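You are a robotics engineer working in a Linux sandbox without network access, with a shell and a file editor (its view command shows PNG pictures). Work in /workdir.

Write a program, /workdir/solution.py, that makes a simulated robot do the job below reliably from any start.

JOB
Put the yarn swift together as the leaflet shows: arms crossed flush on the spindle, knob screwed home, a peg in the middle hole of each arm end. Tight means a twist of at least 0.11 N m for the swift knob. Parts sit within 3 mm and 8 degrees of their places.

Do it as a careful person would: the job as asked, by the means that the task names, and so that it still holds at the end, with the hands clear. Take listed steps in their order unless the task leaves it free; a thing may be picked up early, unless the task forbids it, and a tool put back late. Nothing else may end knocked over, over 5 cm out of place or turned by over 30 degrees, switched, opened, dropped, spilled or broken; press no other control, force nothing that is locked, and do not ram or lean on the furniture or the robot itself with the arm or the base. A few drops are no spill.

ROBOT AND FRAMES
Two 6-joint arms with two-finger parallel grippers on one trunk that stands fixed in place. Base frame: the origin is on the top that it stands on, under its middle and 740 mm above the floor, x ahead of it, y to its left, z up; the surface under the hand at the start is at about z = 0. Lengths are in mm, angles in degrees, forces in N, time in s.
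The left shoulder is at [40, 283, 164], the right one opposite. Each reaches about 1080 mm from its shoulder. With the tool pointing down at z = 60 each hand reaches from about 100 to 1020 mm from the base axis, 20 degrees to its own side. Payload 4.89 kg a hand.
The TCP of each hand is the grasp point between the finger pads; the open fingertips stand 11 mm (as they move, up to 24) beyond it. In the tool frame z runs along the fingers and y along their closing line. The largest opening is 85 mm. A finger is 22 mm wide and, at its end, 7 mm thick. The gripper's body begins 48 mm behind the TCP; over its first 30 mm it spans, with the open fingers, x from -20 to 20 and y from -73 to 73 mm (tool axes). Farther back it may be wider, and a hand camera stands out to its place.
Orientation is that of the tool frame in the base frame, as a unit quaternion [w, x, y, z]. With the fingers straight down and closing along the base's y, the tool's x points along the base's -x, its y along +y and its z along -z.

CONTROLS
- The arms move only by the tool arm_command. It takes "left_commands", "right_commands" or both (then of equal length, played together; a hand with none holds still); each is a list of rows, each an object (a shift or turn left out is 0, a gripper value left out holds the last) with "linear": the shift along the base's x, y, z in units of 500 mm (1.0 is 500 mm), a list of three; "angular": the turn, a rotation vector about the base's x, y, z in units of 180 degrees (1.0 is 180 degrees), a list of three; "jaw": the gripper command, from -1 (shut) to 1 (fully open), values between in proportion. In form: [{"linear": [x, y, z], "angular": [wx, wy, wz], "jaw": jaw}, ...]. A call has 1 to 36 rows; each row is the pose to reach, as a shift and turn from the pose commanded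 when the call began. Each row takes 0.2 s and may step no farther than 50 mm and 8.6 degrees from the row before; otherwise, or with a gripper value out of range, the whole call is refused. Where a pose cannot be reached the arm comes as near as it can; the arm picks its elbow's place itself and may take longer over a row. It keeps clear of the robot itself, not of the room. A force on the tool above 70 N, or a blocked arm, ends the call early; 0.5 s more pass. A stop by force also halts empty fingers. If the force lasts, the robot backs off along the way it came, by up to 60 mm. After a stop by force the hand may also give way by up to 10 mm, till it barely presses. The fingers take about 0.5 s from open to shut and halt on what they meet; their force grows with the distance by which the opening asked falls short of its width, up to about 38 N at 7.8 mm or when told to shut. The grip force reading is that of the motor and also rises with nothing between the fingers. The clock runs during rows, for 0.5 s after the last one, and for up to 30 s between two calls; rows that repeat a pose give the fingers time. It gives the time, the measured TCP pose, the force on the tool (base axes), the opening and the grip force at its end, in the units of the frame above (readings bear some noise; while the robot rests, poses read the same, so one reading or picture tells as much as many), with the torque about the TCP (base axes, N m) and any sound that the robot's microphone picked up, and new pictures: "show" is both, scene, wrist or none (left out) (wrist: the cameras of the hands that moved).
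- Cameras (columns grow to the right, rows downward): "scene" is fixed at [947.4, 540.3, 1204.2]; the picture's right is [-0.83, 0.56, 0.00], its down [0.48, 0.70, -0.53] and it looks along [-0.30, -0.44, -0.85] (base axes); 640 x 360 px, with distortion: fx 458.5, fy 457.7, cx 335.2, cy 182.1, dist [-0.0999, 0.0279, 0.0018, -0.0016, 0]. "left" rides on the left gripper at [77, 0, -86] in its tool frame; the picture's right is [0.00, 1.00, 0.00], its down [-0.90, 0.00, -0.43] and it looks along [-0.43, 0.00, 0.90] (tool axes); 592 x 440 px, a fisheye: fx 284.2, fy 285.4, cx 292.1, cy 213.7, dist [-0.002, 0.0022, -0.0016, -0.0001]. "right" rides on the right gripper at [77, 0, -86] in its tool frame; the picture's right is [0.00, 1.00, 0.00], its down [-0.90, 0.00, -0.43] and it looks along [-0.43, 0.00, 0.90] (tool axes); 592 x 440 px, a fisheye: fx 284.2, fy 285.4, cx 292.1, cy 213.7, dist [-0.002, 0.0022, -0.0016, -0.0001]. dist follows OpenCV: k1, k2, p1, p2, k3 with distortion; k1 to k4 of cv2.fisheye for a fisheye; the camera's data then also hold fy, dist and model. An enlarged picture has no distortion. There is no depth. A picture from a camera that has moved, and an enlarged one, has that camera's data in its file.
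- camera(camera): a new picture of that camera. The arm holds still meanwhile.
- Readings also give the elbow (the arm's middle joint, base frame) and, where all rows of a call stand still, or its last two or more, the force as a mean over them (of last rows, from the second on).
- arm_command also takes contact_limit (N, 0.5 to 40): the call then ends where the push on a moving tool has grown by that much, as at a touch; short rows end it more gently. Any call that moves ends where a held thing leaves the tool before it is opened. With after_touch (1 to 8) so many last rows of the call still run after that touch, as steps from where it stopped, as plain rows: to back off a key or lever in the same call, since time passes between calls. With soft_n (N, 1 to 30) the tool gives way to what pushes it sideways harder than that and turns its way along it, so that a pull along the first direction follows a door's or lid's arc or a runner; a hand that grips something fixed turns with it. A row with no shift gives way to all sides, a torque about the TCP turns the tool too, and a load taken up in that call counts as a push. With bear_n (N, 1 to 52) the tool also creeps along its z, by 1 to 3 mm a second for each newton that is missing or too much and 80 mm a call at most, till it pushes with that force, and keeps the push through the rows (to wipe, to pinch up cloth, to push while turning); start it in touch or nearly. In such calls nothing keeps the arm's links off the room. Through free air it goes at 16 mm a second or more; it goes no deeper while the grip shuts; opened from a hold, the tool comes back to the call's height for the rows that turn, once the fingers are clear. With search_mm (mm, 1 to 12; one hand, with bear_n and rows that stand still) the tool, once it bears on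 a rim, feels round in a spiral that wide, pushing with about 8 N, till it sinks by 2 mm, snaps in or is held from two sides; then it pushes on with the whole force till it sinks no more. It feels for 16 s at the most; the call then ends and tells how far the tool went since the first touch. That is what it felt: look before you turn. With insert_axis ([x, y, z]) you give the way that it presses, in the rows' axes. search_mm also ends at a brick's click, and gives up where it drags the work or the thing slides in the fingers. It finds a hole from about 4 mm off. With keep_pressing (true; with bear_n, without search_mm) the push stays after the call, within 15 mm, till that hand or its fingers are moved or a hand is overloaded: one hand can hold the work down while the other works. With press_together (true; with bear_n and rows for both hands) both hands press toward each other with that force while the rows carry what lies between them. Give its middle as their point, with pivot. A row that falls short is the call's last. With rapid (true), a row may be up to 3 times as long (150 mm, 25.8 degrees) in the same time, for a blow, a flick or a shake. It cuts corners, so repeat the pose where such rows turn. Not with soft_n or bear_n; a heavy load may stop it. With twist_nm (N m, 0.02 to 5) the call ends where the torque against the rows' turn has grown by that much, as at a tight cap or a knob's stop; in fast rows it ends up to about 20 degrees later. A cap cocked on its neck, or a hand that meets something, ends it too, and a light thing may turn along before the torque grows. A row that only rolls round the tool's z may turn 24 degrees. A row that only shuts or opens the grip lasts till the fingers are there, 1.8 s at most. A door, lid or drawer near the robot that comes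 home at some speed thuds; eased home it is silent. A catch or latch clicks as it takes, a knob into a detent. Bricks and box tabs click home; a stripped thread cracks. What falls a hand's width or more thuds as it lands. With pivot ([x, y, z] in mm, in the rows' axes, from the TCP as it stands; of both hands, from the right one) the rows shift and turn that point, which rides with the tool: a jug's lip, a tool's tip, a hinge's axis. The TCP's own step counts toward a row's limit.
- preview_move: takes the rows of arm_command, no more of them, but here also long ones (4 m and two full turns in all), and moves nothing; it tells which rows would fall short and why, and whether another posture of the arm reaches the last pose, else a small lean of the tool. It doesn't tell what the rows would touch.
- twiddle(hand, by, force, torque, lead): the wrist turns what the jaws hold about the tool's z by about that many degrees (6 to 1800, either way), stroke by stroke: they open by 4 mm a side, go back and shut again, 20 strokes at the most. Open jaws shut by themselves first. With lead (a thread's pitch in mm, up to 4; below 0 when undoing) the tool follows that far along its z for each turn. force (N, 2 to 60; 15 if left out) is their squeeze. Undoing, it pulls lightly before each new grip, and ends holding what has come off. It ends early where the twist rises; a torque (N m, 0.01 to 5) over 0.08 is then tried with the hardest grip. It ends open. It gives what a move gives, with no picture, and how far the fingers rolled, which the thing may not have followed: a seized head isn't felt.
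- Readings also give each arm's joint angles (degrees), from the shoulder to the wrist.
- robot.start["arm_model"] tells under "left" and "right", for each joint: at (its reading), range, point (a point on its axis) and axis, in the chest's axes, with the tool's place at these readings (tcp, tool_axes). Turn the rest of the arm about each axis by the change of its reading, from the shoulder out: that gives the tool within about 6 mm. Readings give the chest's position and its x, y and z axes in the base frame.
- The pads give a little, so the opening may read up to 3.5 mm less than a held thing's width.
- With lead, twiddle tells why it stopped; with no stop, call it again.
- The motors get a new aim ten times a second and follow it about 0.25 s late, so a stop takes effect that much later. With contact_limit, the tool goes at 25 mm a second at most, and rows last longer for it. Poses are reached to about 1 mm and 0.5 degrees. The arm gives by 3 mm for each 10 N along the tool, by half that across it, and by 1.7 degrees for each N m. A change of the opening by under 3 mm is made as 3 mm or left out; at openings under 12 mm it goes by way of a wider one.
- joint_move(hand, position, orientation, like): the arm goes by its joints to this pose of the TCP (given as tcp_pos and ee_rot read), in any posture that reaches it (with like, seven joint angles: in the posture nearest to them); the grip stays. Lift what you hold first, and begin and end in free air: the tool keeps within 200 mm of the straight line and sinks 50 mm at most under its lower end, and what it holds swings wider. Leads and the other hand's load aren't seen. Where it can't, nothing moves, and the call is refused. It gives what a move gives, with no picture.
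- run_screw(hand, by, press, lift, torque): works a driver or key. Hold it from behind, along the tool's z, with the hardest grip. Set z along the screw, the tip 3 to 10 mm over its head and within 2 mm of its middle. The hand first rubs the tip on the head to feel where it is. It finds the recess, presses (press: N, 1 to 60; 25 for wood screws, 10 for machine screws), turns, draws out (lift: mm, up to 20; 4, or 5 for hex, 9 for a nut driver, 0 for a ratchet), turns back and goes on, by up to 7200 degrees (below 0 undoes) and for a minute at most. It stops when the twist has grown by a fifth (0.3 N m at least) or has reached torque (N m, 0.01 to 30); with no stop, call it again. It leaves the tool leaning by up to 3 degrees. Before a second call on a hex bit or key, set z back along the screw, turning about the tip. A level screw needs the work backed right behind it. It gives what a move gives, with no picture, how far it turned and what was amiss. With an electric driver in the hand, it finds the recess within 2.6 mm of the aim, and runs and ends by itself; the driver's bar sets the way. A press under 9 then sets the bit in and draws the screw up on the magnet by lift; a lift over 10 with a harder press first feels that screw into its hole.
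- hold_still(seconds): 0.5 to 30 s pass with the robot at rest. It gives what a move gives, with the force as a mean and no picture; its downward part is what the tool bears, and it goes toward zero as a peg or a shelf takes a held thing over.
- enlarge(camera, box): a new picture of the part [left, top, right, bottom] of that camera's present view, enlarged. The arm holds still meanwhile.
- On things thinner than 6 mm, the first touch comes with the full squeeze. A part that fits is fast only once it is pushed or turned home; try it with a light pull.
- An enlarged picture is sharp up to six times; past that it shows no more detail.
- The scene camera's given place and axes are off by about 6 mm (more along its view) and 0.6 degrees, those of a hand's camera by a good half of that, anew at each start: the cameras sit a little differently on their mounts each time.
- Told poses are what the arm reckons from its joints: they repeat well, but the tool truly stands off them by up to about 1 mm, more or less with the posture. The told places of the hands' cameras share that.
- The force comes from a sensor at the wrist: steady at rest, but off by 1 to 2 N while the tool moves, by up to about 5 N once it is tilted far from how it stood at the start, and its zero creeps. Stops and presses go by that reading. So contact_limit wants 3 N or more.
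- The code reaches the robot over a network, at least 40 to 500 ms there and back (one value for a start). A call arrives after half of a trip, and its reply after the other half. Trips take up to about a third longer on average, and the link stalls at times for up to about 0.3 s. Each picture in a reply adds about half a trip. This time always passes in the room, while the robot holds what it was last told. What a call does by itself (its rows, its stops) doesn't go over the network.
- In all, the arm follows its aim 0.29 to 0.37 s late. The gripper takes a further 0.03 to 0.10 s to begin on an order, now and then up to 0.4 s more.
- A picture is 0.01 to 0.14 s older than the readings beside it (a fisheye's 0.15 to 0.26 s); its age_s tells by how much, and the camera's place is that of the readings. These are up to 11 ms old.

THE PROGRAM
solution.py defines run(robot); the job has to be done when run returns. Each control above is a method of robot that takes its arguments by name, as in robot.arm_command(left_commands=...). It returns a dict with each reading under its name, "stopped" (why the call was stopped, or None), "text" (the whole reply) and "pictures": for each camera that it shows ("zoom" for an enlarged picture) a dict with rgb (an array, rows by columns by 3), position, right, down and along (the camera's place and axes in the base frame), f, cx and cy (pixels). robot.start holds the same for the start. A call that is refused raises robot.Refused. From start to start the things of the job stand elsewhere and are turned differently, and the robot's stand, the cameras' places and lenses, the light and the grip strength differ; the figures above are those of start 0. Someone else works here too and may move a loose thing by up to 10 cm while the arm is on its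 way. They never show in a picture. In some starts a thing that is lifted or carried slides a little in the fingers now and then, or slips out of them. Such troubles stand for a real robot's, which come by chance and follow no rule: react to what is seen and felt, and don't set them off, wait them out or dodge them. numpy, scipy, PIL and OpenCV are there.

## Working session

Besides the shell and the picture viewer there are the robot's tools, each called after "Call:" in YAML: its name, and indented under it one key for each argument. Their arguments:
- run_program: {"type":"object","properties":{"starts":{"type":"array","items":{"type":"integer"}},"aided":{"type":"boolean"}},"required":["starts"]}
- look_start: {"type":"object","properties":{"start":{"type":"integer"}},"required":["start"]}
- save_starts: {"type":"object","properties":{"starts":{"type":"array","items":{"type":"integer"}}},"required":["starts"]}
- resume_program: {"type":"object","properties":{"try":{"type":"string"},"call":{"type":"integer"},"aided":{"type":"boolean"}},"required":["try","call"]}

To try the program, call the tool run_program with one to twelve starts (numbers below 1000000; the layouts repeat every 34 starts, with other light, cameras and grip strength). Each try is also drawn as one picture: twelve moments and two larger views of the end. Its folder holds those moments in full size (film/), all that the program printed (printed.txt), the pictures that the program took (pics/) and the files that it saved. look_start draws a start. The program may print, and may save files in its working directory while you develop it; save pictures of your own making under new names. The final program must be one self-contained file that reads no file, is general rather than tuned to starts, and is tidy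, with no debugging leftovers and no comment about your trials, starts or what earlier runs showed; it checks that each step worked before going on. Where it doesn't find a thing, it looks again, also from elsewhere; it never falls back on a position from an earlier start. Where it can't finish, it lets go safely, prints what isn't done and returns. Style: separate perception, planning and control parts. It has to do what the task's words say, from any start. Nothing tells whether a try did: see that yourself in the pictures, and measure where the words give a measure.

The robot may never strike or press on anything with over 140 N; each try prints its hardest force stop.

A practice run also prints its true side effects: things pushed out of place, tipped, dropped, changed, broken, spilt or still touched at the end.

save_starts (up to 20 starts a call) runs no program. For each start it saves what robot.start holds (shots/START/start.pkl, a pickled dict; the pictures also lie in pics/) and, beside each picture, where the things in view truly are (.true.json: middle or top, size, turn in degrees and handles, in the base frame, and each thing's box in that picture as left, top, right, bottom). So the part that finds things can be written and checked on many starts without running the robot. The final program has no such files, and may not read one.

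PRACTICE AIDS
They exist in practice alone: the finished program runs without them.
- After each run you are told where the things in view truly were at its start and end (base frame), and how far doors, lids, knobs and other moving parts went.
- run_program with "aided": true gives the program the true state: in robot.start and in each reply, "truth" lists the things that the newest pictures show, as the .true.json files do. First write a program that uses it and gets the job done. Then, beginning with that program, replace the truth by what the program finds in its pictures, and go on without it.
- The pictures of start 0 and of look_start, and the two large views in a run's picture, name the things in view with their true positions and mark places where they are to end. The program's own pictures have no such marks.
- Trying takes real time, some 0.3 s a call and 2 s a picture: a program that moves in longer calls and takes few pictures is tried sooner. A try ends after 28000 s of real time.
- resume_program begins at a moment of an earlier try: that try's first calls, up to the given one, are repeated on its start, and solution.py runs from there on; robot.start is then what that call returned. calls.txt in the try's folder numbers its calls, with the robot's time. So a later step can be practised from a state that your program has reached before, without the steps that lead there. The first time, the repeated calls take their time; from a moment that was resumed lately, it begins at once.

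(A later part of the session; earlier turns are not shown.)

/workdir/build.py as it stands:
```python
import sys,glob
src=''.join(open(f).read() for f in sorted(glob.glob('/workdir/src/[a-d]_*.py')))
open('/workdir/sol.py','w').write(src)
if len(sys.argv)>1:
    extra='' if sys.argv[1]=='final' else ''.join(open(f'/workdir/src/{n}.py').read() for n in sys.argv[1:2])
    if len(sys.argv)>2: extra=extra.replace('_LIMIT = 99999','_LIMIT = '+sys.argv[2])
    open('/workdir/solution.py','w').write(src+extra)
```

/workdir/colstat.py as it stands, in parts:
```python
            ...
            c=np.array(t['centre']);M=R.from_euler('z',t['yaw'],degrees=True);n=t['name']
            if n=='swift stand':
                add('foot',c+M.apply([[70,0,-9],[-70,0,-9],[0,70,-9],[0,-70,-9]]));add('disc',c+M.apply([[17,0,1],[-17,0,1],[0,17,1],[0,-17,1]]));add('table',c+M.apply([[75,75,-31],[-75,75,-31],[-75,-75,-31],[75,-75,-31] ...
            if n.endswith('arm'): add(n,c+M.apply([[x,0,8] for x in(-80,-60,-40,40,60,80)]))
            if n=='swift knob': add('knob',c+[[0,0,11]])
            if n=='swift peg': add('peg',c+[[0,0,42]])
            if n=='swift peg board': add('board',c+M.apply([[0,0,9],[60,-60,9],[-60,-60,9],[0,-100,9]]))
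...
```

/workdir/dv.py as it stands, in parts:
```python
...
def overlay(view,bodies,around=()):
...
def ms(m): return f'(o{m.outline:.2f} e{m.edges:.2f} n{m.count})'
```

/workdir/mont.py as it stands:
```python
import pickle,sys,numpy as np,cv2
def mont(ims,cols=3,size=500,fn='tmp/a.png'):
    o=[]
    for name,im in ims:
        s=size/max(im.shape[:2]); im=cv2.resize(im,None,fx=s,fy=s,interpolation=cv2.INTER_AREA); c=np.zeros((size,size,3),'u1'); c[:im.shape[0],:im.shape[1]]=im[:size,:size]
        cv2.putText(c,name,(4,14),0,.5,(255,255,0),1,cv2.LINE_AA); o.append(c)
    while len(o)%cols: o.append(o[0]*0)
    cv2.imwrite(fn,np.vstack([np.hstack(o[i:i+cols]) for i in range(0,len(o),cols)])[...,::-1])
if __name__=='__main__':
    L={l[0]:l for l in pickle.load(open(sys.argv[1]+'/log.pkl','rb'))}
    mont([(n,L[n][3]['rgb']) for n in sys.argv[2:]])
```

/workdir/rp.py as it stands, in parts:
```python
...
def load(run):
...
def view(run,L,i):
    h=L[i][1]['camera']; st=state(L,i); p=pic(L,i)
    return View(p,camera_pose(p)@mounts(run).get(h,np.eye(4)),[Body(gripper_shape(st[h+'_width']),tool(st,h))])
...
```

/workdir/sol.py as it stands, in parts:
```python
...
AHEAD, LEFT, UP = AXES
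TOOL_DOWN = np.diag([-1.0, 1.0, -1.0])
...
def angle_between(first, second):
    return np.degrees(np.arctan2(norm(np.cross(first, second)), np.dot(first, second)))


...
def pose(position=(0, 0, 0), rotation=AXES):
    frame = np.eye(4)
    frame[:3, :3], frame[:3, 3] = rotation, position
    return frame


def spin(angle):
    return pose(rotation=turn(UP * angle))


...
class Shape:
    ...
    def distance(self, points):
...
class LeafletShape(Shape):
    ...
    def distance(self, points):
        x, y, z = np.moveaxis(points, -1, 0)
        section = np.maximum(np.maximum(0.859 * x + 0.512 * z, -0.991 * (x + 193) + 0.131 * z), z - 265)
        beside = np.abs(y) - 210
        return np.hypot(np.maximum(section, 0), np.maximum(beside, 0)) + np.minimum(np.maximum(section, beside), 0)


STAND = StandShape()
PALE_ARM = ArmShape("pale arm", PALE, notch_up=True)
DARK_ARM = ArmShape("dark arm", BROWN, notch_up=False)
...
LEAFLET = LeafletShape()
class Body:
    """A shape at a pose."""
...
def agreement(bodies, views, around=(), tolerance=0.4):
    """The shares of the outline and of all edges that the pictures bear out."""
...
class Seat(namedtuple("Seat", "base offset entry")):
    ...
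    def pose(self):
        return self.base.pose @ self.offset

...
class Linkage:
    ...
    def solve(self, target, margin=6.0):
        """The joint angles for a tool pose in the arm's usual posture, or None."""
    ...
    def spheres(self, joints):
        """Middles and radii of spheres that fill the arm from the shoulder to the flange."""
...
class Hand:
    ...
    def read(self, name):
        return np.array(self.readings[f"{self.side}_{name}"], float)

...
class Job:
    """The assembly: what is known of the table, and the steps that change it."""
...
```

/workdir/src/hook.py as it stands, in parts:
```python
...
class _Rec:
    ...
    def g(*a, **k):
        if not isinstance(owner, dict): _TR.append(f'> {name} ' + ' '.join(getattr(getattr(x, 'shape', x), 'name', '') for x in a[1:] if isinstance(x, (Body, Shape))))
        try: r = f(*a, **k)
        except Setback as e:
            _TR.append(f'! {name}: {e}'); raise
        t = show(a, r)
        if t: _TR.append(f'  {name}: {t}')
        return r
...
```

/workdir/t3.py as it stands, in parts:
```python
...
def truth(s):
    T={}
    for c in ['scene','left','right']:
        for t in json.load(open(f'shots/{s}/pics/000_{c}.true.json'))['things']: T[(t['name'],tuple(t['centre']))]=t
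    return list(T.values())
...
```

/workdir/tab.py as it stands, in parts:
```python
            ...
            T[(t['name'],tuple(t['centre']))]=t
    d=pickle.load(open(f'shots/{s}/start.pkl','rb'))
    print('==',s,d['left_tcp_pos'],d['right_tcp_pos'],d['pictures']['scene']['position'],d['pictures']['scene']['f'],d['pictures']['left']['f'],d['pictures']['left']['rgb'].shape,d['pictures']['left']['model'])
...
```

```bash
cd /workdir; for r in 018_start6; do awk '/^> drive/{p=1} p{print} /drive:/{p=0}' runs/$r/trace.txt | sed 's/the \(right\|left\) tool went since the first touch/went/; s/stopped in row . (\(right\|left\) hand): //; s/; the commanded pose is now the measured one//' | cut -c1-200; done; awk '/^> screw_home/{p=1} p{print} /accept:/{p=0}' runs/018_start6/trace.txt | grep -v -E 'fit:|enlarge' | tail -32 | cut -c1-220
```

```text
> drive 
#51 t105.0 r n3 [526.2, 3.3, 86.1] j6=38.7 F[0.25, -0.14, -1.03] T[0.0, 0.02, 0.0] w28.0 g30.3 
#52 t124.2 r n3 [521.7, 2.4, 58.9] j6=38.2 F[-0.71, -0.32, 5.14] T[-0.1, 0.05, 0.17] w28.0 g30.7 ['went: [-4.7, -0.7, -0.8]']
  drive: True miss [ 4.49 -0.73  0.11]
> drive 
#80 t172.5 r n3 [495.4, 37.6, 76.8] j6=-48.8 F[0.35, -0.14, -0.84] T[0.05, 0.03, 0.01] w28.0 g30.7 
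#81 t178.2 r n3 [494.8, 37.9, 60.1] j6=-49.2 F[-0.96, -0.25, 4.31] T[0.03, 0.07, -0.01] w28.0 g30.9 ['went: [-1.0, 0.3, -9.8]', 'it sank and bears again, or is held from two sides']
  drive: True miss [0.38 0.54 0.62]
> drive 
#110 t236.8 l n3 [492.2, 6.8, 92.6] j6=151.8 F[0.44, 0.59, 0.5] T[-0.07, 0.09, 0.03] w32.9 g30.3 
#111 t242.6 l n3 [490.6, 8.1, 88.9] j6=151.8 F[0.28, 0.8, 4.3] T[-0.07, 0.15, 0.02] w32.5 g30.4 ['went: [-1.5, 1.3, -2.7]', 'it sank and bears again, or is held from two sides']
  drive: True miss [ 1.51 -0.58  0.46]
> drive 
#231 t548.2 r n3 [470.3, -126.1, 142.4] j6=23.9 F[0.43, -0.2, 0.96] T[0.06, 0.09, -0.01] w18.5 g31.0 
#232 t552.1 r n3 [471.7, -125.3, 133.1] j6=23.3 F[0.16, -0.21, 5.6] T[0.08, 0.08, 0.02] w18.5 g30.7 ['went: [1.2, 0.4, -7.9]', 'it sank and bears again, or is held from two sides']
  drive: True miss [ 1.15 -3.14  0.18]
> drive 
#260 t602.8 l n3 [355.6, 28.4, 145.7] j6=-56.7 F[0.79, 0.48, 0.8] T[-0.06, 0.11, 0.02] w18.9 g30.6 
#261 t622.0 l n3 [354.7, 26.3, 131.0] j6=-54.3 F[0.21, 0.76, 7.56] T[-0.15, -0.05, -0.01] w18.5 g30.6 ['went: [-0.9, -2.1, -2.8]']
  drive: True miss [ 2.59 -7.55  0.59]
> drive 
#290 t674.7 l n3 [623.4, -11.9, 141.5] j6=-72.0 F[0.66, 0.43, 0.8] T[-0.19, 0.06, 0.01] w18.9 g30.7 
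#291 t678.2 l n3 [623.9, -12.4, 131.6] j6=-72.0 F[0.26, 0.48, 5.89] T[0.02, 0.14, 0.03] w18.9 g30.5 ['went: [0.4, -0.4, -8.0]', 'it sank and bears again, or is held from two sides']
  drive: True miss [ 0.51 -5.3   0.72]
> drive 
#322 t736.3 l n3 [507.1, 142.9, 144.9] j6=9.2 F[0.92, 0.82, 0.79] T[-0.11, 0.11, 0.02] w18.9 g30.0 
#323 t755.4 l n3 [504.7, 142.0, 131.2] j6=9.0 F[0.79, 1.1, 7.65] T[-0.12, 0.06, 0.02] w18.9 g31.1 ['went: [-3.1, -0.6, -2.7]']
  drive: True miss [ 2.12 -6.13  0.66]
#176 t447.1 l n20 [489.2, 7.7, 82.9] j6=130.9 F[0.9, 0.9, 0.4] T[-0.13, 0.15, 0.01] w43.8 g0.1 
#177 t449.3 l n7 [489.6, 8.5, 82.7] j6=167.9 F[0.71, 0.4, 0.75] T[-0.07, 0.09, 0.0] w43.8 g0.0 
#179 t451.3 l n3 [489.1, 8.5, 82.5] j6=168.1 F[1.09, 0.61, 0.83] T[-0.1, 0.2, 0.0] w43.8 g0.1 
#180 t453.1 l n3 [489.1, 8.5, 82.6] j6=168.1 F[1.34, 0.64, 1.03] T[-0.04, 0.2, 0.0] w32.5 g17.5 
#181 t454.6 l n3 [489.1, 8.5, 82.6] j6=168.1 F[0.86, 0.95, 3.39] T[-0.06, 0.17, -0.01] w32.5 g18.0 
#182 t461.5 l n20 [489.2, 8.9, 82.0] j6=24.4 F[1.3, 0.0, 1.0] T[-0.05, 0.1, -0.07] w32.9 g17.2 ['stopped in row 20 (left hand): the torque grew by the amount asked; the commanded pose is now the measured one']
> regrip_knob knob
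#183 t463.2 l n3 [489.2, 8.9, 81.9] j6=24.6 F[0.81, 0.32, 0.44] T[0.0, 0.11, 0.02] w43.8 g0.1 
#184 t464.7 l n3 [489.2, 8.9, 81.9] j6=24.6 F[0.74, 0.32, 0.43] T[-0.02, 0.11, 0.02] w43.8 g0.1 
#186 t466.7 l n3 [489.2, 8.7, 81.9] j6=24.8 F[1.24, 0.52, 0.82] T[-0.09, 0.21, 0.0] w43.8 g0.1 
#187 t468.9 l n3 [489.0, 8.9, 82.1] j6=24.8 F[1.19, 0.59, 0.79] T[-0.06, 0.2, -0.01] w32.9 g30.4 
#188 t470.5 l n3 [489.0, 8.9, 82.1] j6=24.8 F[-0.36, 1.65, 7.53] T[-0.03, 0.26, -0.01] w32.9 g30.4 
#189 t472.1 l n4 [489.0, 8.9, 82.1] j6=23.0 F[-0.48, 1.24, 7.78] T[0.0, 0.25, 0.08] w32.9 g30.2 
#190 t473.8 l n4 [489.1, 8.9, 82.0] j6=21.0 F[-0.58, 1.49, 8.18] T[0.01, 0.13, 0.07] w32.9 g30.5 
#191 t475.5 l n4 [489.1, 8.9, 82.0] j6=19.1 F[-1.57, 1.64, 8.35] T[-0.01, 0.0, 0.09] w32.9 g30.8 
#192 t477.2 l n4 [489.1, 9.0, 82.0] j6=17.1 F[-0.96, 2.18, 8.16] T[-0.13, 0.13, 0.09] w32.9 g30.4 
#193 t478.9 l n4 [489.1, 9.0, 82.0] j6=14.9 F[0.06, 1.56, 8.53] T[-0.04, 0.31, 0.08] w32.9 g30.7 
#194 t480.5 l n4 [489.1, 9.0, 82.0] j6=13.3 F[-0.67, 1.6, 8.08] T[-0.02, 0.1, 0.08] w32.9 g30.1 
#195 t482.3 l n4 [489.1, 8.9, 81.9] j6=11.4 F[-0.64, 1.47, 7.94] T[0.07, 0.12, 0.1] w32.9 g30.8 
#196 t484.1 l n4 [489.1, 8.9, 81.9] j6=9.3 F[-1.08, 2.36, 7.96] T[-0.15, 0.12, 0.17] w32.9 g30.6 
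#197 t485.9 l n4 [489.1, 8.9, 81.8] j6=7.2 F[-1.31, 1.89, 7.8] T[-0.12, 0.0, 0.12] w32.9 g30.6 
#198 t487.6 l n4 [489.2, 8.9, 81.8] j6=5.1 F[-0.25, 1.97, 7.93] T[-0.14, 0.25, 0.15] w32.9 g29.8 
#199 t489.3 l n4 [489.2, 9.0, 81.7] j6=3.0 F[0.04, 2.37, 7.5] T[-0.16, 0.21, 0.17] w32.9 g30.0 
#200 t490.9 l n4 [489.2, 9.0, 81.7] j6=1.3 F[-0.89, 1.84, 7.86] T[-0.06, 0.12, 0.12] w32.9 g30.3 
#201 t492.6 l n4 [489.4, 8.9, 81.6] j6=-0.4 F[0.26, 1.08, 5.53] T[-0.09, 0.13, 0.35] w32.9 g30.1 
#202 t494.2 l n3 [489.4, 8.9, 81.7] j6=-0.8 F[0.58, 1.26, 3.72] T[-0.14, 0.17, 0.18] w32.9 g30.3 
#203 t495.7 l n3 [489.4, 8.8, 81.6] j6=-0.9 F[0.58, 1.08, 3.51] T[-0.07, 0.13, 0.12] w32.9 g30.4 
#204 t497.2 l n3 [489.4, 8.8, 81.6] j6=-0.9 F[1.04, 0.57, 0.97] T[-0.07, 0.12, 0.11] w32.9 g30.9 
#205 t498.9 l n3 [489.4, 8.8, 81.6] j6=-1.4 F[0.64, 0.65, 0.87] T[-0.07, 0.14, 0.02] w44.4 g0.0 
#206 t501.2 l n7 [489.4, 8.4, 126.6] j6=-1.4 F[0.51, 0.1, 0.38] T[-0.02, 0.11, 0.0] w44.4 g0.1 
> accept knob
  accept: True
```

```bash
cd /workdir; awk '/^> mount pale/{p=1} p{print} /^> lift/{p=0}' runs/018_start9/trace.txt | grep -v -E 'camera|enlarge' | head -48 | cut -c1-260; grep -B8 'accept: False' runs/018_start9/trace.txt | cut -c1-200
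```

```text
> mount pale arm
> survey 
#29 t68.1 r n12 [464.6, -50.3, 400.7] j6=27.9 F[-0.25, -0.45, 0.3] T[0.08, 0.03, 0.0] w85.1 g0.1 
#31 t71.1 r n9 [465.2, -234.7, 399.8] j6=7.2 F[-0.01, -0.62, 0.03] T[-0.03, -0.01, 0.01] w85.1 g0.0 
  fit: standx1 [520.1  -70.49  -0.  ] h8.6 t[-0. -0.] o0.99 e0.98 n564
  fit: pale armx1 [ 452.46 -390.28   27.46] h-3.7 t[0.  0.1] o0.89 e0.97 n1251
  fit: dark armx1 [ 444.66 -479.03   27.1 ] h2.7 t[-0.   0.1] o0.91 e0.99 n1185
  survey: stand [520 -70   0]; pale arm [ 452 -390   27]; dark arm [ 445 -479   27]; knob [525 165  15]; peg [365 218   8]; peg [439 237   7]; peg [456 159   5]; peg [384 141   4]; board [447 191   0]; board [ 450 -400    0]; leaflet [ 268 -112    0]
#33 t77.1 r n12 [330.3, -244.9, 649.9] j6=8.8 F[-0.43, -0.3, 0.34] T[0.03, 0.03, 0.0] w85.1 g0.1 
#34 t82.2 l n21 [478.1, -200.1, 204.8] j6=45.8 F[-0.06, -0.45, -1.02] T[0.03, -0.08, 0.0] w85.1 g0.0 
#36 t84.7 l n7 [477.3, -310.7, 205.0] j6=50.7 F[-0.56, -0.03, -0.24] T[-0.06, -0.08, 0.0] w85.1 g0.0 
  fit: pale armx1 [ 453.81 -388.81   27.44] h-3.6 t[-0.  0.] o0.93 e0.93 n997
  best: pale arm [ 453.82 -388.82   27.42] h-3.6 t[ 0.2 -0. ] o0.93 e0.93 n997
> pick pale arm
  plan_grasp: left [ 411.9 -386.3   46. ] [array([ 0., -0.,  0.]), np.float64(176.0)] direct True
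#38 t91.7 l n23 [423.4, -372.7, 124.1] j6=-93.1 F[0.3, 0.6, -0.2] T[-0.09, 0.03, 0.0] w44.1 g0.0 
#39 t94.2 l n8 [411.7, -386.4, 107.0] j6=-125.7 F[0.04, 0.31, -0.12] T[-0.04, 0.0, 0.0] w44.1 g0.1 ['the left upper arm leant on something, up to 14 N']
  fit: pale armx1 [ 453.97 -389.01   27.6 ] h-3.5 t[0.1 0.1] o0.97 e0.84 n259
#41 t96.1 l n3 [412.7, -387.0, 95.2] j6=-126.0 F[-0.34, 0.24, 0.03] T[-0.05, -0.08, 0.01] w44.1 g0.0 ['the left upper arm leant on something, up to 31 N', 'hardest press of base, trunk or arm so far: 31 N']
#42 t99.4 l n12 [412.4, -387.4, 53.7] j6=-125.9 F[-0.09, 0.3, -0.1] T[-0.02, -0.01, 0.01] w44.1 g0.1 ['the left upper arm leant on something, up to 65 N', 'hardest press of base, trunk or arm so far: 65 N']
  fit: pale armx1 [ 454.44 -388.99   27.59] h-3.5 t[0.1 0. ] o0.97 e0.80 n250
#44 t101.8 l n3 [411.1, -385.8, 65.9] j6=-125.7 F[-0.2, -0.02, 0.03] T[0.04, -0.08, -0.01] w44.1 g0.1 ['the left upper arm leant on something, up to 70 N', 'hardest press of base, trunk or arm so far: 70 N', 'stops so far: 1', 'stopped in row 3 (left hand): th
! pick: the left arm was stopped: stopped in row 3 (left hand): the arm was blocked (upper arm on something outside); the commanded pose is now the measured one
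! mount: the left arm was stopped: stopped in row 3 (left hand): the arm was blocked (upper arm on something outside); the commanded pose is now the measured one
> free_hand 
#45 t104.3 l n8 [410.3, -385.5, 111.1] j6=-125.7 F[-0.19, -0.04, -0.47] T[0.04, -0.04, -0.01] w44.1 g0.0 ['the left upper arm leant on something, up to 19 N', 'hardest press of base, trunk or arm so far: 70 N', 'stops so far: 1']
> mount pale arm
> survey 
#46 t109.8 l n23 [345.4, 128.4, 549.9] j6=-7.7 F[-0.5, 0.1, -1.4] T[-0.02, -0.07, 0.0] w44.1 g0.0 ['hardest press of base, trunk or arm so far: 70 N', 'stops so far: 1']
#47 t112.2 l n8 [329.9, 244.3, 649.8] j6=8.4 F[-0.5, -0.21, -0.23] T[0.13, -0.03, -0.01] w44.1 g0.0 ['hardest press of base, trunk or arm so far: 70 N', 'stops so far: 1']
#48 t115.7 r n13 [419.9, -130.3, 329.9] j6=22.3 F[0.76, 0.02, 0.13] T[0.03, 0.02, 0.03] w85.1 g0.0 ['hardest press of base, trunk or arm so far: 70 N', 'stops so far: 1']
#50 t118.7 r n9 [559.8, -240.0, 359.9] j6=4.9 F[0.31, -0.05, -0.11] T[-0.07, -0.02, 0.02] w85.1 g0.1 ['hardest press of base, trunk or arm so far: 70 N', 'stops so far: 1']
  fit: standx1 [520.29 -70.2   -0.05] h8.6 t[0. 0.] o0.99 e0.98 n577
  fit: pale armx1 [ 452.49 -390.12   27.16] h-3.7 t[0.  0.2] o0.87 e0.99 n1101
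  fit: dark armx1 [ 445.09 -479.21   26.54] h2.5 t[-0.   0.3] o0.90 e1.00 n1041
  survey: stand [520 -70   0]; pale arm [ 452 -390   27]; dark arm [ 445 -479   27]; knob [524 166  15]; peg [458 162   3]; peg [387 151  -3]; board [447 190   0]; board [ 450 -402    0]; leaflet [ 272 -112    0]
#52 t124.8 r n14 [330.0, -245.1, 649.8] j6=8.2 F[-0.35, -0.06, 0.49] T[-0.01, 0.05, 0.01] w85.1 g0.0 ['hardest press of base, trunk or arm so far: 70 N', 'stops so far: 1']
#53 t129.8 l n21 [476.8, -199.7, 205.3] j6=45.9 F[0.09, -0.14, -0.23] T[-0.08, -0.01, -0.01] w44.1 g0.2 ['hardest press of base, trunk or arm so far: 70 N', 'stops so far: 1']
#55 t132.4 l n7 [477.8, -310.4, 204.7] j6=51.0 F[-0.25, -0.13, -0.25] T[-0.02, -0.05, -0.01] w44.1 g0.0 ['hardest press of base, trunk or arm so far: 70 N', 'stops so far: 1']
  fit: pale armx1 [ 453.88 -388.85   27.5 ] h-3.5 t[-0. -0.] o0.93 e0.92 n938
  best: pale arm [ 453.88 -388.85   27.51] h-3.6 t[-0. -0.] o0.93 e0.92 n938
> pick pale arm
  plan_grasp: left [ 412.  -386.2   46.1] [array([-0., -0.,  0.]), np.float64(176.0)] direct True
#57 t139.1 l n23 [424.7, -372.5, 124.5] j6=-93.2 F[0.5, -0.3, -0.3] T[0.04, 0.06, 0.0] w44.1 g0.0 ['hardest press of base, trunk or arm so far: 70 N', 'stops so far: 1']
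#58 t141.6 l n8 [411.7, -385.3, 106.2] j6=-125.9 F[-0.09, 0.56, -0.1] T[-0.1, -0.04, 0.01] w44.1 g0.0 ['hardest press of base, trunk or arm so far: 70 N', 'stops so far: 1']
  fit: pale armx1 [ 454.16 -388.8    27.66] h-3.5 t[-0.   0.1] o0.97 e0.85 n259
#60 t143.4 l n3 [412.5, -386.7, 94.4] j6=-125.8 F[0.13, -0.25, -0.52] T[0.0, 0.0, 0.0] w44.1 g0.1 ['the left upper arm leant on something, up to 16 N', 'hardest press of base, trunk or arm so far: 70 N', 'stops so far: 1']
#61 t146.7 l n12 [411.6, -386.4, 52.5] j6=-126.0 F[-0.27, 0.76, -0.34] T[-0.14, -0.04, 0.0] w44.1 g0.0 ['the left upper arm leant on something, up to 37 N', 'hardest press of base, trunk or arm so far: 70 N', 'stops so far: 1']
  drive: True miss [ 0.57 -0.01  0.34]
#107 t257.1 r n3 [515.2, -38.6, 60.8] j6=-71.7 F[0.31, -0.37, -0.5] T[0.12, 0.01, 0.03] w28.1 g40.9 ['hardest press of base, trunk or arm so far: 70 N', 'stops so far: 1']
#108 t258.8 r n3 [515.2, -38.6, 60.8] j6=-71.7 F[0.11, -0.52, 0.45] T[0.08, 0.0, 0.03] w39.1 g0.1 ['hardest press of base, trunk or arm so far: 70 N', 'stops so far: 1']
#109 t261.1 r n7 [515.1, -38.7, 105.8] j6=-71.7 F[0.09, -0.35, 0.08] T[0.02, 0.01, 0.02] w39.1 g0.0 ['hardest press of base, trunk or arm so far: 70 N', 'stops so far: 1']
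#110 enlarge
> accept dark arm
  fit: standx2 [520.11 -69.49   0.11] h8.0 t[-0.  0.] o0.94 e0.93 n474
  fit: dark armx1 [520.08 -69.54  43.72] h98.5 t[ 1.3 -0.3] o0.91 e0.87 n287
  accept: False
```

```bash
cd /workdir; cat > t6.py <<'E'
from dv import *
def truth(s):
    T={}
    for c in ['scene','left','right']:
        for t in json.load(open(f'shots/{s}/pics/000_{c}.true.json'))['things']: T[(t['name'],tuple(t['centre']))]=t
    return list(T.values())
class R: pass
def job(s):
    r=R(); r.start=pickle.load(open(f'shots/{s}/start.pkl','rb')); return Job(r)
def pen(hand,p,leaf,yaws=(0,90,-90,170)):
    best=None
    for yaw in yaws:
        j=hand.linkage.solve(pose(p)@spin(yaw)@pose(rotation=TOOL_DOWN))
        if j is None: continue
        sp=hand.linkage.spheres(j); d=leaf.distance(sp[:,:3])-sp[:,3]
        lean=angle_between(sp[3,:3]-sp[0,:3],UP)
        if best is None or d.min()>best[0]: best=(d.min(),lean,d.argmin())
    return best
if __name__=='__main__':
  for s in range(34):
    J=job(s); T=truth(s); lf=[t for t in T if 'leaflet' in t['name']][0]
    leaf=Body(LEAFLET,pose((*lf['centre'][:2],0))@spin(lf['yaw']-90)@pose((96,0,0)))
    out=[]
    for t in T:
        n=t['name']; c=np.array(t['centre'],float)
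        pts={'pale arm':[c+[dx,0,19] for dx in(-31,31)],'dark arm':[c+[dx,0,19] for dx in(-31,31)],'swift knob':[c+[0,0,20]],'swift peg':[c+[0,0,42]],'swift stand':[c+[0,0,29]]}.get(n)
        if pts is None: continue
        res=[max([r for r in (pen(h,p,leaf) for p in pts) if r],default=None) for h in J.hands]
        if max(r[0] for r in res if r)<3:
            out.append(n.replace('swift ','')[:5]+' '+' '.join('-' if r is None else f'{h}{r[0]:.0f}/{r[1]:.0f}°/{r[2]}' for h,r in zip('LR',res)))
    if out: print(s,[int(x) for x in lf['centre'][:2]],'; '.join(out))
E
python3 t6.py
```

```text
2 [179, -32] dark  L-19/63°/13 R-7/4°/0Traceback (most recent call last):
  File "/workdir/t6.py", line 21, in <module>
    J=job(s); T=truth(s); lf=[t for t in T if 'leaflet' in t['name']][0]
                             ~~~~~~~~~~~~~~~~~~~~~~~~~~~~~~~~~~~~~~~~^^^
IndexError: list index out of range
```

```bash
cd /workdir; sed -i "s/J=job(s); T=truth(s); lf=\[t for t in T if 'leaflet' in t\['name'\]\]\[0\]/J=job(s); T=truth(s); lf=[t for k in range(s,140,34) if os.path.exists(f'shots\/{k}') for t in truth(k) if 'leaflet' in t['name']]\n    if not lf: print(s,'no leaflet'); continue\n    lf=lf[0]/" t6.py; python3 t6.py; cat tab.py | head -20
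```

```text
2 [179, -32] dark  L-19/63°/13 R-7/4°/0
4 no leaflet
5 [205, 37] knob L-6/18°/4 R-50/71°/13
9 [173, -110] pale  L-30/66°/13 R-53/7°/0; dark  - R-76/2°/1
11 [179, -50] pale  L-15/56°/10 R2/8°/6; dark  L-53/69°/11 R-17/6°/0
12 [209, 75] knob L-4/21°/6 R1/56°/11
13 no leaflet
15 no leaflet
16 [205, 34] knob L-8/21°/5 -
20 [198, 45] knob L-2/22°/7 R-38/66°/10
22 [208, 74] knob L-44/27°/5 R-30/63°/12
23 [183, 39] peg L-9/0°/0 R1/53°/11; knob L-16/29°/1 -
24 [175, 37] peg L-10/6°/0 R-8/54°/10; peg L-14/0°/0 R-34/65°/12; knob L-12/17°/0 -
25 no leaflet
27 [199, -94] pale  L-19/64°/13 R-27/4°/0; dark  - R-47/8°/0
29 no leaflet
30 [223, 137] knob L-28/23°/6 -
31 no leaflet
import json,pickle
for s in range(34):
    T={}
    for c in ['scene','left','right']:
        for t in json.load(open(f'shots/{s}/pics/000_{c}.true.json'))['things']:
            T[(t['name'],tuple(t['centre']))]=t
    d=pickle.load(open(f'shots/{s}/start.pkl','rb'))
    print('==',s,d['left_tcp_pos'],d['right_tcp_pos'],d['pictures']['scene']['position'],d['pictures']['scene']['f'],d['pictures']['left']['f'],d['pictures']['left']['rgb'].shape,d['pictures']['left']['model'])
    for k,t in T.items():
        if t['name']=='swift peg' and t['tilt']==0:
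            continue
        print('  ',t['name'].replace('swift ',''),[int(x) for x in t['centre']],[int(x) for x in t['size']],int(t['yaw']),t['tilt'],end=';')
    print('\n   pegs',[[int(x) for x in t['centre']]+[int(t['size'][0]),int(t['size'][2])] for k,t in T.items() if t['name']=='swift peg'])
```

```bash
cd /workdir; cat >> rp.py <<'E'
def tr(L,i,key=''):
    return [(t['name'].replace('swift ',''),t['centre'],t['yaw'],t['tilt']) for t in L[i][2].get('truth',[]) if key in t['name']]
E
python3 - <<'E'
from rp import *
L=load('018_start9')
for i in (106,108,109,110,112,118): print(i,L[i][0],tr(L,i,'dark')+tr(L,i,'pale'))
v=view('018_start9',L,110)
st=Body(STAND,pose((520.11,-69.49,0))@spin(8)); pa=Body(PALE_ARM,pose((520.11,-69.49,41))@spin(8.3))
ims=[]
for z in (41,43.7):
    d=Body(DARK_ARM,pose((520.1,-69.5,z))@spin(98.5)); print(ms(agreement([d],[v],[st,pa]))); ims.append((str(z),overlay(v,[d],[st,pa])))
mont(ims,2,592)
E
grep -A14 'accept: False' runs/018_start9/trace.txt | grep -E 'fit|best|accept' | cut -c1-150; grep -h -B1 'accept: True' runs/018*/trace.txt | grep fit | cut -c1-100
```

```text
106 arm_command [('dark arm', [520.0, -69.0, 41.0], -81.0, 0), ('pale arm', [520.0, -69.0, 41.0], -171.0, 0)]
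108 arm_command [('dark arm', [520.0, -69.0, 41.0], -81.0, 0), ('pale arm', [520.0, -69.0, 41.0], -171.0, 0)]
109 arm_command [('dark arm', [520.0, -69.0, 41.0], -81.0, 0), ('pale arm', [520.0, -69.0, 41.0], -171.0, 0)]
110 enlarge [('dark arm', [520.0, -69.0, 41.0], -81.0, 0), ('pale arm', [520.0, -69.0, 41.0], -171.0, 0)]
112 arm_command [('dark arm', [520.0, -69.0, 41.0], -81.0, 0), ('pale arm', [520.0, -69.0, 41.0], -171.0, 0)]
118 arm_command [('dark arm', [520.0, -69.0, 41.0], -81.0, 0), ('pale arm', [520.0, -69.0, 41.0], -171.0, 0)]
(o0.91 e0.92 n313)
(o0.91 e0.81 n300)
  accept: False
  fit: standx2 [519.23 -70.42   0.02] h8.0 t[-0.  0.] o0.64 e0.88 n1378
  fit: standx2 [518.93 -70.6   -0.  ] h98.0 t[-0. -0.] o0.35 e0.91 n1588
  fit: standx2 [519.24 -70.53   0.01] h-172.0 t[-0.  0.] o0.65 e0.88 n1375
  fit: standx2 [519.07 -70.55  -0.  ] h-81.9 t[-0.  0.] o0.34 e0.91 n1587
  fit: dark armx1 [518.9  -70.53  41.13] h-81.4 t[-0. -0.] o0.99 e1.00 n1085
  fit: pale armx1 [464.75 -77.26  42.01] h16.8 t[-0.4  0.2] o0.92 e0.90 n340
  fit: dark armx1 [464.94 -76.85  41.59] h-73.3 t[ 0.4 -0.8] o0.92 e0.95 n311
  fit: knobx1 [463.02 -73.83  51.42] h145.0 t[-0.1  0.3] o0.75 e0.98 n168
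  fit: pegx1 [ 503.13 -203.32   38.08] h27.3 t[-1.8  0.4] o0.91 e0.97 n212
  fit: pegx1 [ 334.11 -114.31   38.01] h-52.7 t[-0.4  1.6] o0.86 e0.94 n213
  fit: pegx1 [593.07 -33.66  37.65] h-72.9 t[ 1.2 -1. ] o0.84 e0.97 n212
  fit: pegx1 [423.08  55.29  37.84] h17.0 t[0.6 0.2] o0.94 e0.98 n213
  fit: pale armx1 [ 527.75 -103.71   40.79] h136.9 t[-0.1  0.2] o0.91 e0.95 n346
  fit: dark armx1 [ 526.47 -103.96   39.71] h46.9 t[0.8 0. ] o0.91 e0.98 n314
  fit: knobx1 [ 524.55 -102.43   50.7 ] h156.6 t[-0.3  0.2] o0.81 e0.98 n168
  fit: pegx1 [ 432.75 -201.51   37.82] h-22.8 t[-2.4  2.5] o0.93 e0.96 n214
  fit: pegx1 [617.34  -4.35  38.37] h-23.5 t[ 1.  -1.5] o0.97 e0.97 n212
  fit: pegx1 [426.05  -9.33  37.61] h46.6 t[1.8 1.4] o0.93 e0.98 n212
  fit: pale armx1 [490.64   7.01  40.58] h-7.2 t[-0.3 -0.1] o0.93 e0.95 n344
  fit: dark armx1 [490.15   6.93  40.85] h83.0 t[0.1 1. ] o0.94 e0.98 n305
  fit: knobx1 [489.47   8.33  50.81] h148.9 t[-0.6  0.2] o0.79 e0.98 n168
  fit: pegx1 [ 469.92 -125.91   38.03] h-48.2 t[-2.1  0.6] o0.95 e0.96 n211
  fit: pegx1 [354.63  28.33  37.92] h-78.6 t[1.4 1.2] o0.86 e0.96 n212
  fit: pegx1 [623.49 -10.76  37.43] h-98.3 t[ 0.1 -1.7] o0.87 e0.96 n212
  fit: pegx1 [506.9  142.97  37.52] h-7.9 t[ 2.2 -0.9] o0.97 e0.97 n212
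  fit: pale armx1 [519.98 -68.78  41.19] h8.7 t[0.8 0.2] o0.93 e0.92 n373
  fit: dark armx1 [519.73 -69.55  40.89] h-81.4 t[-0.1  0.1] o0.98 e0.95 n826
  fit: knobx1 [519.19 -69.28  51.28] h128.1 t[-0.5  0.3] o0.78 e0.97 n169
  fit: pegx1 [ 538.21 -202.85   37.41] h18.3 t[-2.2  0. ] o0.90 e0.95 n210
  fit: pegx1 [652.33 -48.95  37.76] h-61.3 t[ 0.2 -0.8] o0.87 e0.91 n212
```

View /workdir/tmp/a.png

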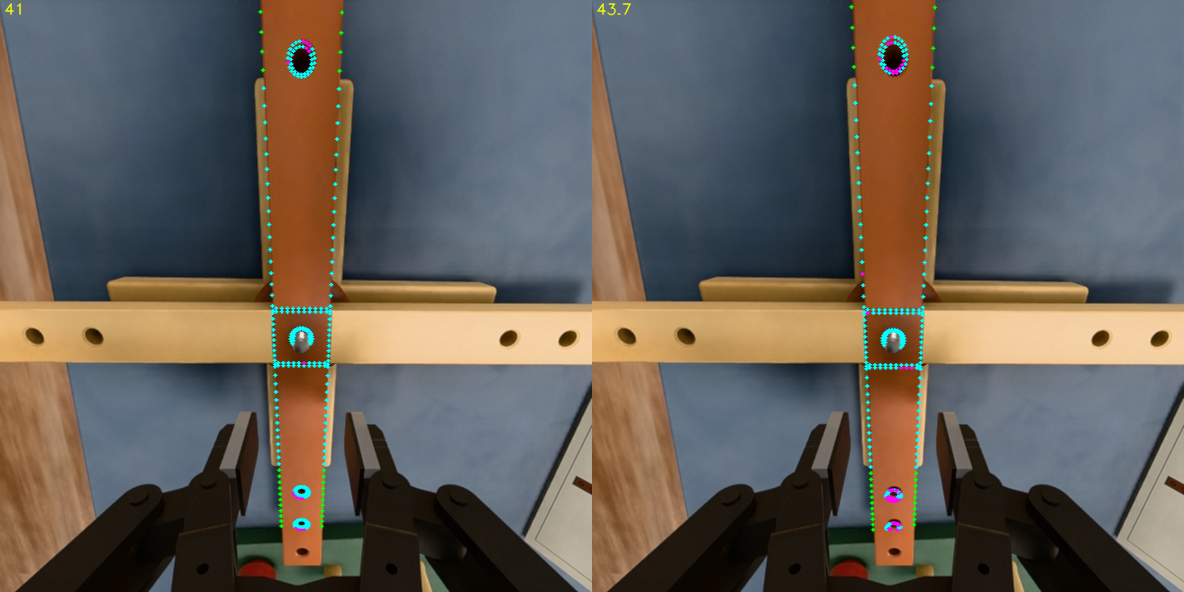

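```bash
cd /workdir; cat > kn.py <<'E'
import pickle,sys,re,glob
for d in sorted(glob.glob(f'runs/{sys.argv[1]}*')):
    T=open(d+'/trace.txt').read().split('\n')
    ends=[i for i,l in enumerate(T) if l.startswith('> accept knob')]
    for e in ends:
        s=max(i for i in range(e) if T[i].startswith('> regrip_knob'))
        n=sum(1 for i in range(e) if T[i].startswith('> regrip_knob'))
        out=[]
        for l in T[s-1:e]:
            m=re.search(r'j6=(\S+) F\[.*, (\S+)\] T\[.*, (\S+)\] w(\S+) g(\S+)',l)
            if m and float(m[5])>5: out.append(f'{float(m[1]):.0f}:{m[3]}'); g=m[5]
        print(d[5:],'regrips',n,'grip',g,' '.join(out))
E
python3 kn.py 018; python3 - <<'E'
import pickle
L=pickle.load(open('runs/018_start6/rec.pkl','rb'))
print(L[199][2]['text']); print(L[199][2].keys())
E
awk '/^> screw_home/{p=1} p{print} /accept:/{p=0}' runs/018_start10/trace.txt | grep -v -E 'enlarge' | head -26 | cut -c1-150
```

```text
018_start10 regrips 7 grip 35.9 21:-0.08 22:-0.02 22:-0.01 22:-0.01 20:0.07 18:0.06 16:0.06 14:0.09 12:0.11 10:0.12 8:0.12 6:0.11 4:0.11 2:0.16 0:0.2 -0:0.17 -0:0.09 -0:0.08
018_start3 regrips 7 grip 30.2 21:-0.12 21:-0.02 21:-0.02 21:-0.02 19:0.07 17:0.06 15:0.04 13:0.06 11:0.08 9:0.1 7:0.11 5:0.13 3:0.13 1:0.13 -1:0.13 -2:0.29 -3:0.24 -3:0.23 -3:0.23
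018_start6 regrips 7 grip 30.9 24:-0.07 25:-0.01 25:-0.01 23:0.08 21:0.07 19:0.09 17:0.09 15:0.08 13:0.08 11:0.1 9:0.17 7:0.12 5:0.15 3:0.17 1:0.12 -0:0.35 -1:0.18 -1:0.12 -1:0.11
018_start9 regrips 7 grip 40.9 22:-0.1 22:-0.02 22:0.02 22:0.02 21:0.06 19:0.09 16:0.1 15:0.1 13:0.13 10:0.14 9:0.14 7:0.16 5:0.17 5:0.14 5:0.14 5:0.12
clock: 489.3
left_tcp_pos: [489.2, 9.0, 81.7]
left_ee_rot: [0.001, 0.239, 0.971, 0.0]
left_contact_force: [0.0, 2.3, 7.3]
left_mean force: [0.04, 2.37, 7.5]
left_ft_torque: [-0.16, 0.21, 0.17]
left_width: 32.9
left_grip_force: 30.0
left_joint angles: [30.7, 22.6, 0.0, 103.9, 126.5, 90.0, 3.0]
left_elbow: [197.1, 330.9, 555.9]
right_tcp_pos: [330.1, -245.0, 649.7]
right_ee_rot: [0.001, 0.002, 1.0, 0.0]
right_contact_force: [0.7, -0.3, 0.4]
right_mean force: [0.39, -0.15, 0.21]
right_ft_torque: [0.06, 0.11, 0.01]
right_width: 39.2
right_grip_force: 0.0
right_joint angles: [8.3, -7.1, 0.0, 45.9, 38.8, 90.0, 8.5]
right_elbow: [7.0, -420.9, 586.0]
left joints allow a turn about the tool's z of: [170.0, -170.0]
chest position: [-0.2, 0.0, 163.9]
chest axes: [[1.0, 0.0, 0.0001], [0.0, 1.0, 0.0], [-0.0001, 0.0, 1.0]]
dict_keys(['stopped', 'text', 'clock', 'left_tcp_pos', 'left_ee_rot', 'left_contact_force', 'left_mean force', 'left_ft_torque', 'left_width', 'left_grip_force', 'left_joint angles', 'left_elbow', 'right_tcp_pos', 'right_ee_rot', 'right_contact_force', 'right_mean force', 'right_ft_torque', 'right_width', 'right_grip_force', 'right_joint angles', 'right_elbow', "left joints allow a turn about the tool's z of", 'chest position', 'chest axes', 'truth', 'pictures', 'real'])
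> screw_home 
#111 t214.3 l n3 [463.7, -74.3, 89.3] j6=152.6 F[-0.28, 0.03, -0.53] T[0.1, 0.02, 0.01] w32.9 g22.5 
#112 t215.6 l n3 [463.7, -74.3, 89.3] j6=152.6 F[-0.48, -0.08, 1.72] T[0.11, 0.04, 0.01] w32.9 g22.2 
#113 t221.1 l n20 [463.3, -74.1, 88.9] j6=3.8 F[1.9, 1.6, 2.6] T[0.08, 0.0, 0.01] w32.9 g21.8 
#114 t226.1 l n20 [463.4, -74.2, 88.2] j6=-145.1 F[-0.2, -1.1, 3.0] T[-0.02, 0.02, 0.03] w32.9 g21.2 
#115 t227.8 l n5 [463.6, -74.3, 88.1] j6=-168.1 F[-0.44, 0.59, 2.52] T[0.01, 0.01, 0.03] w32.9 g22.4 
> regrip_knob knob
#116 t229.3 l n3 [463.6, -74.2, 86.9] j6=-168.2 F[-0.03, -0.1, 0.11] T[0.01, 0.0, 0.02] w44.1 g0.0 
#117 t234.0 l n20 [462.1, -74.5, 86.8] j6=-18.3 F[0.0, 0.1, -0.1] T[-0.01, 0.0, 0.01] w44.1 g0.0 
#118 t238.7 l n20 [464.3, -75.0, 87.6] j6=130.5 F[0.2, -0.1, -0.4] T[0.0, 0.04, 0.01] w44.1 g0.0 
#119 t240.7 l n7 [463.6, -74.5, 86.7] j6=167.6 F[-0.08, -0.31, -0.51] T[0.05, 0.0, -0.01] w44.1 g0.0 
  fit: knobx1 [463.25 -74.32  57.64] h-176.6 t[ 0.  -0.1] o0.65 e0.98 n168
#121 t242.2 l n3 [463.2, -73.7, 88.7] j6=167.7 F[0.11, -0.25, -0.45] T[0.06, 0.02, 0.0] w44.1 g0.0 
#122 t243.9 l n3 [463.3, -73.7, 88.8] j6=167.6 F[0.22, -0.27, -0.09] T[0.07, 0.04, 0.0] w32.9 g17.1 
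#123 t245.1 l n3 [463.3, -73.7, 88.8] j6=167.6 F[-0.22, 0.12, 2.23] T[0.07, 0.01, -0.02] w32.9 g17.3 
#124 t252.2 l n20 [464.1, -74.4, 88.0] j6=18.7 F[-0.6, 0.6, 2.7] T[0.02, 0.01, 0.02] w32.9 g17.1 
#125 t256.9 l n20 [462.9, -74.3, 87.4] j6=-130.7 F[-0.8, 0.5, 2.0] T[0.02, -0.07, 0.03] w32.9 g21.3 
#126 t259.0 l n7 [462.9, -74.1, 87.3] j6=-168.0 F[0.38, 0.07, -0.3] T[0.02, 0.03, 0.02] w32.9 g21.2 
> regrip_knob knob
#127 t260.5 l n3 [462.9, -74.1, 87.2] j6=-168.0 F[0.18, -0.1, -0.44] T[0.01, 0.03, 0.02] w44.1 g0.1 
#128 t265.2 l n20 [463.7, -74.4, 86.9] j6=-18.6 F[0.2, 0.0, 0.1] T[-0.01, 0.05, 0.01] w44.1 g0.1 
#129 t269.9 l n20 [464.0, -73.4, 87.1] j6=130.5 F[0.3, -0.2, -0.4] T[0.03, 0.07, 0.01] w44.1 g0.2 
#130 t271.9 l n7 [462.4, -74.8, 87.0] j6=168.0 F[0.28, -0.26, -0.39] T[0.06, 0.08, 0.02] w44.1 g0.1 
  fit: knobx1 [463.42 -74.37  56.41] h-152.2 t[ 0.1 -0.1] o0.67 e0.98 n168
#132 t273.4 l n3 [463.2, -74.0, 87.0] j6=167.8 F[0.3, 0.02, -0.16] T[0.02, 0.05, 0.02] w44.1 g0.0 
#133 t275.1 l n3 [463.2, -73.9, 87.1] j6=167.7 F[0.29, 0.12, 0.18] T[0.01, 0.01, 0.02] w32.9 g17.2 
```

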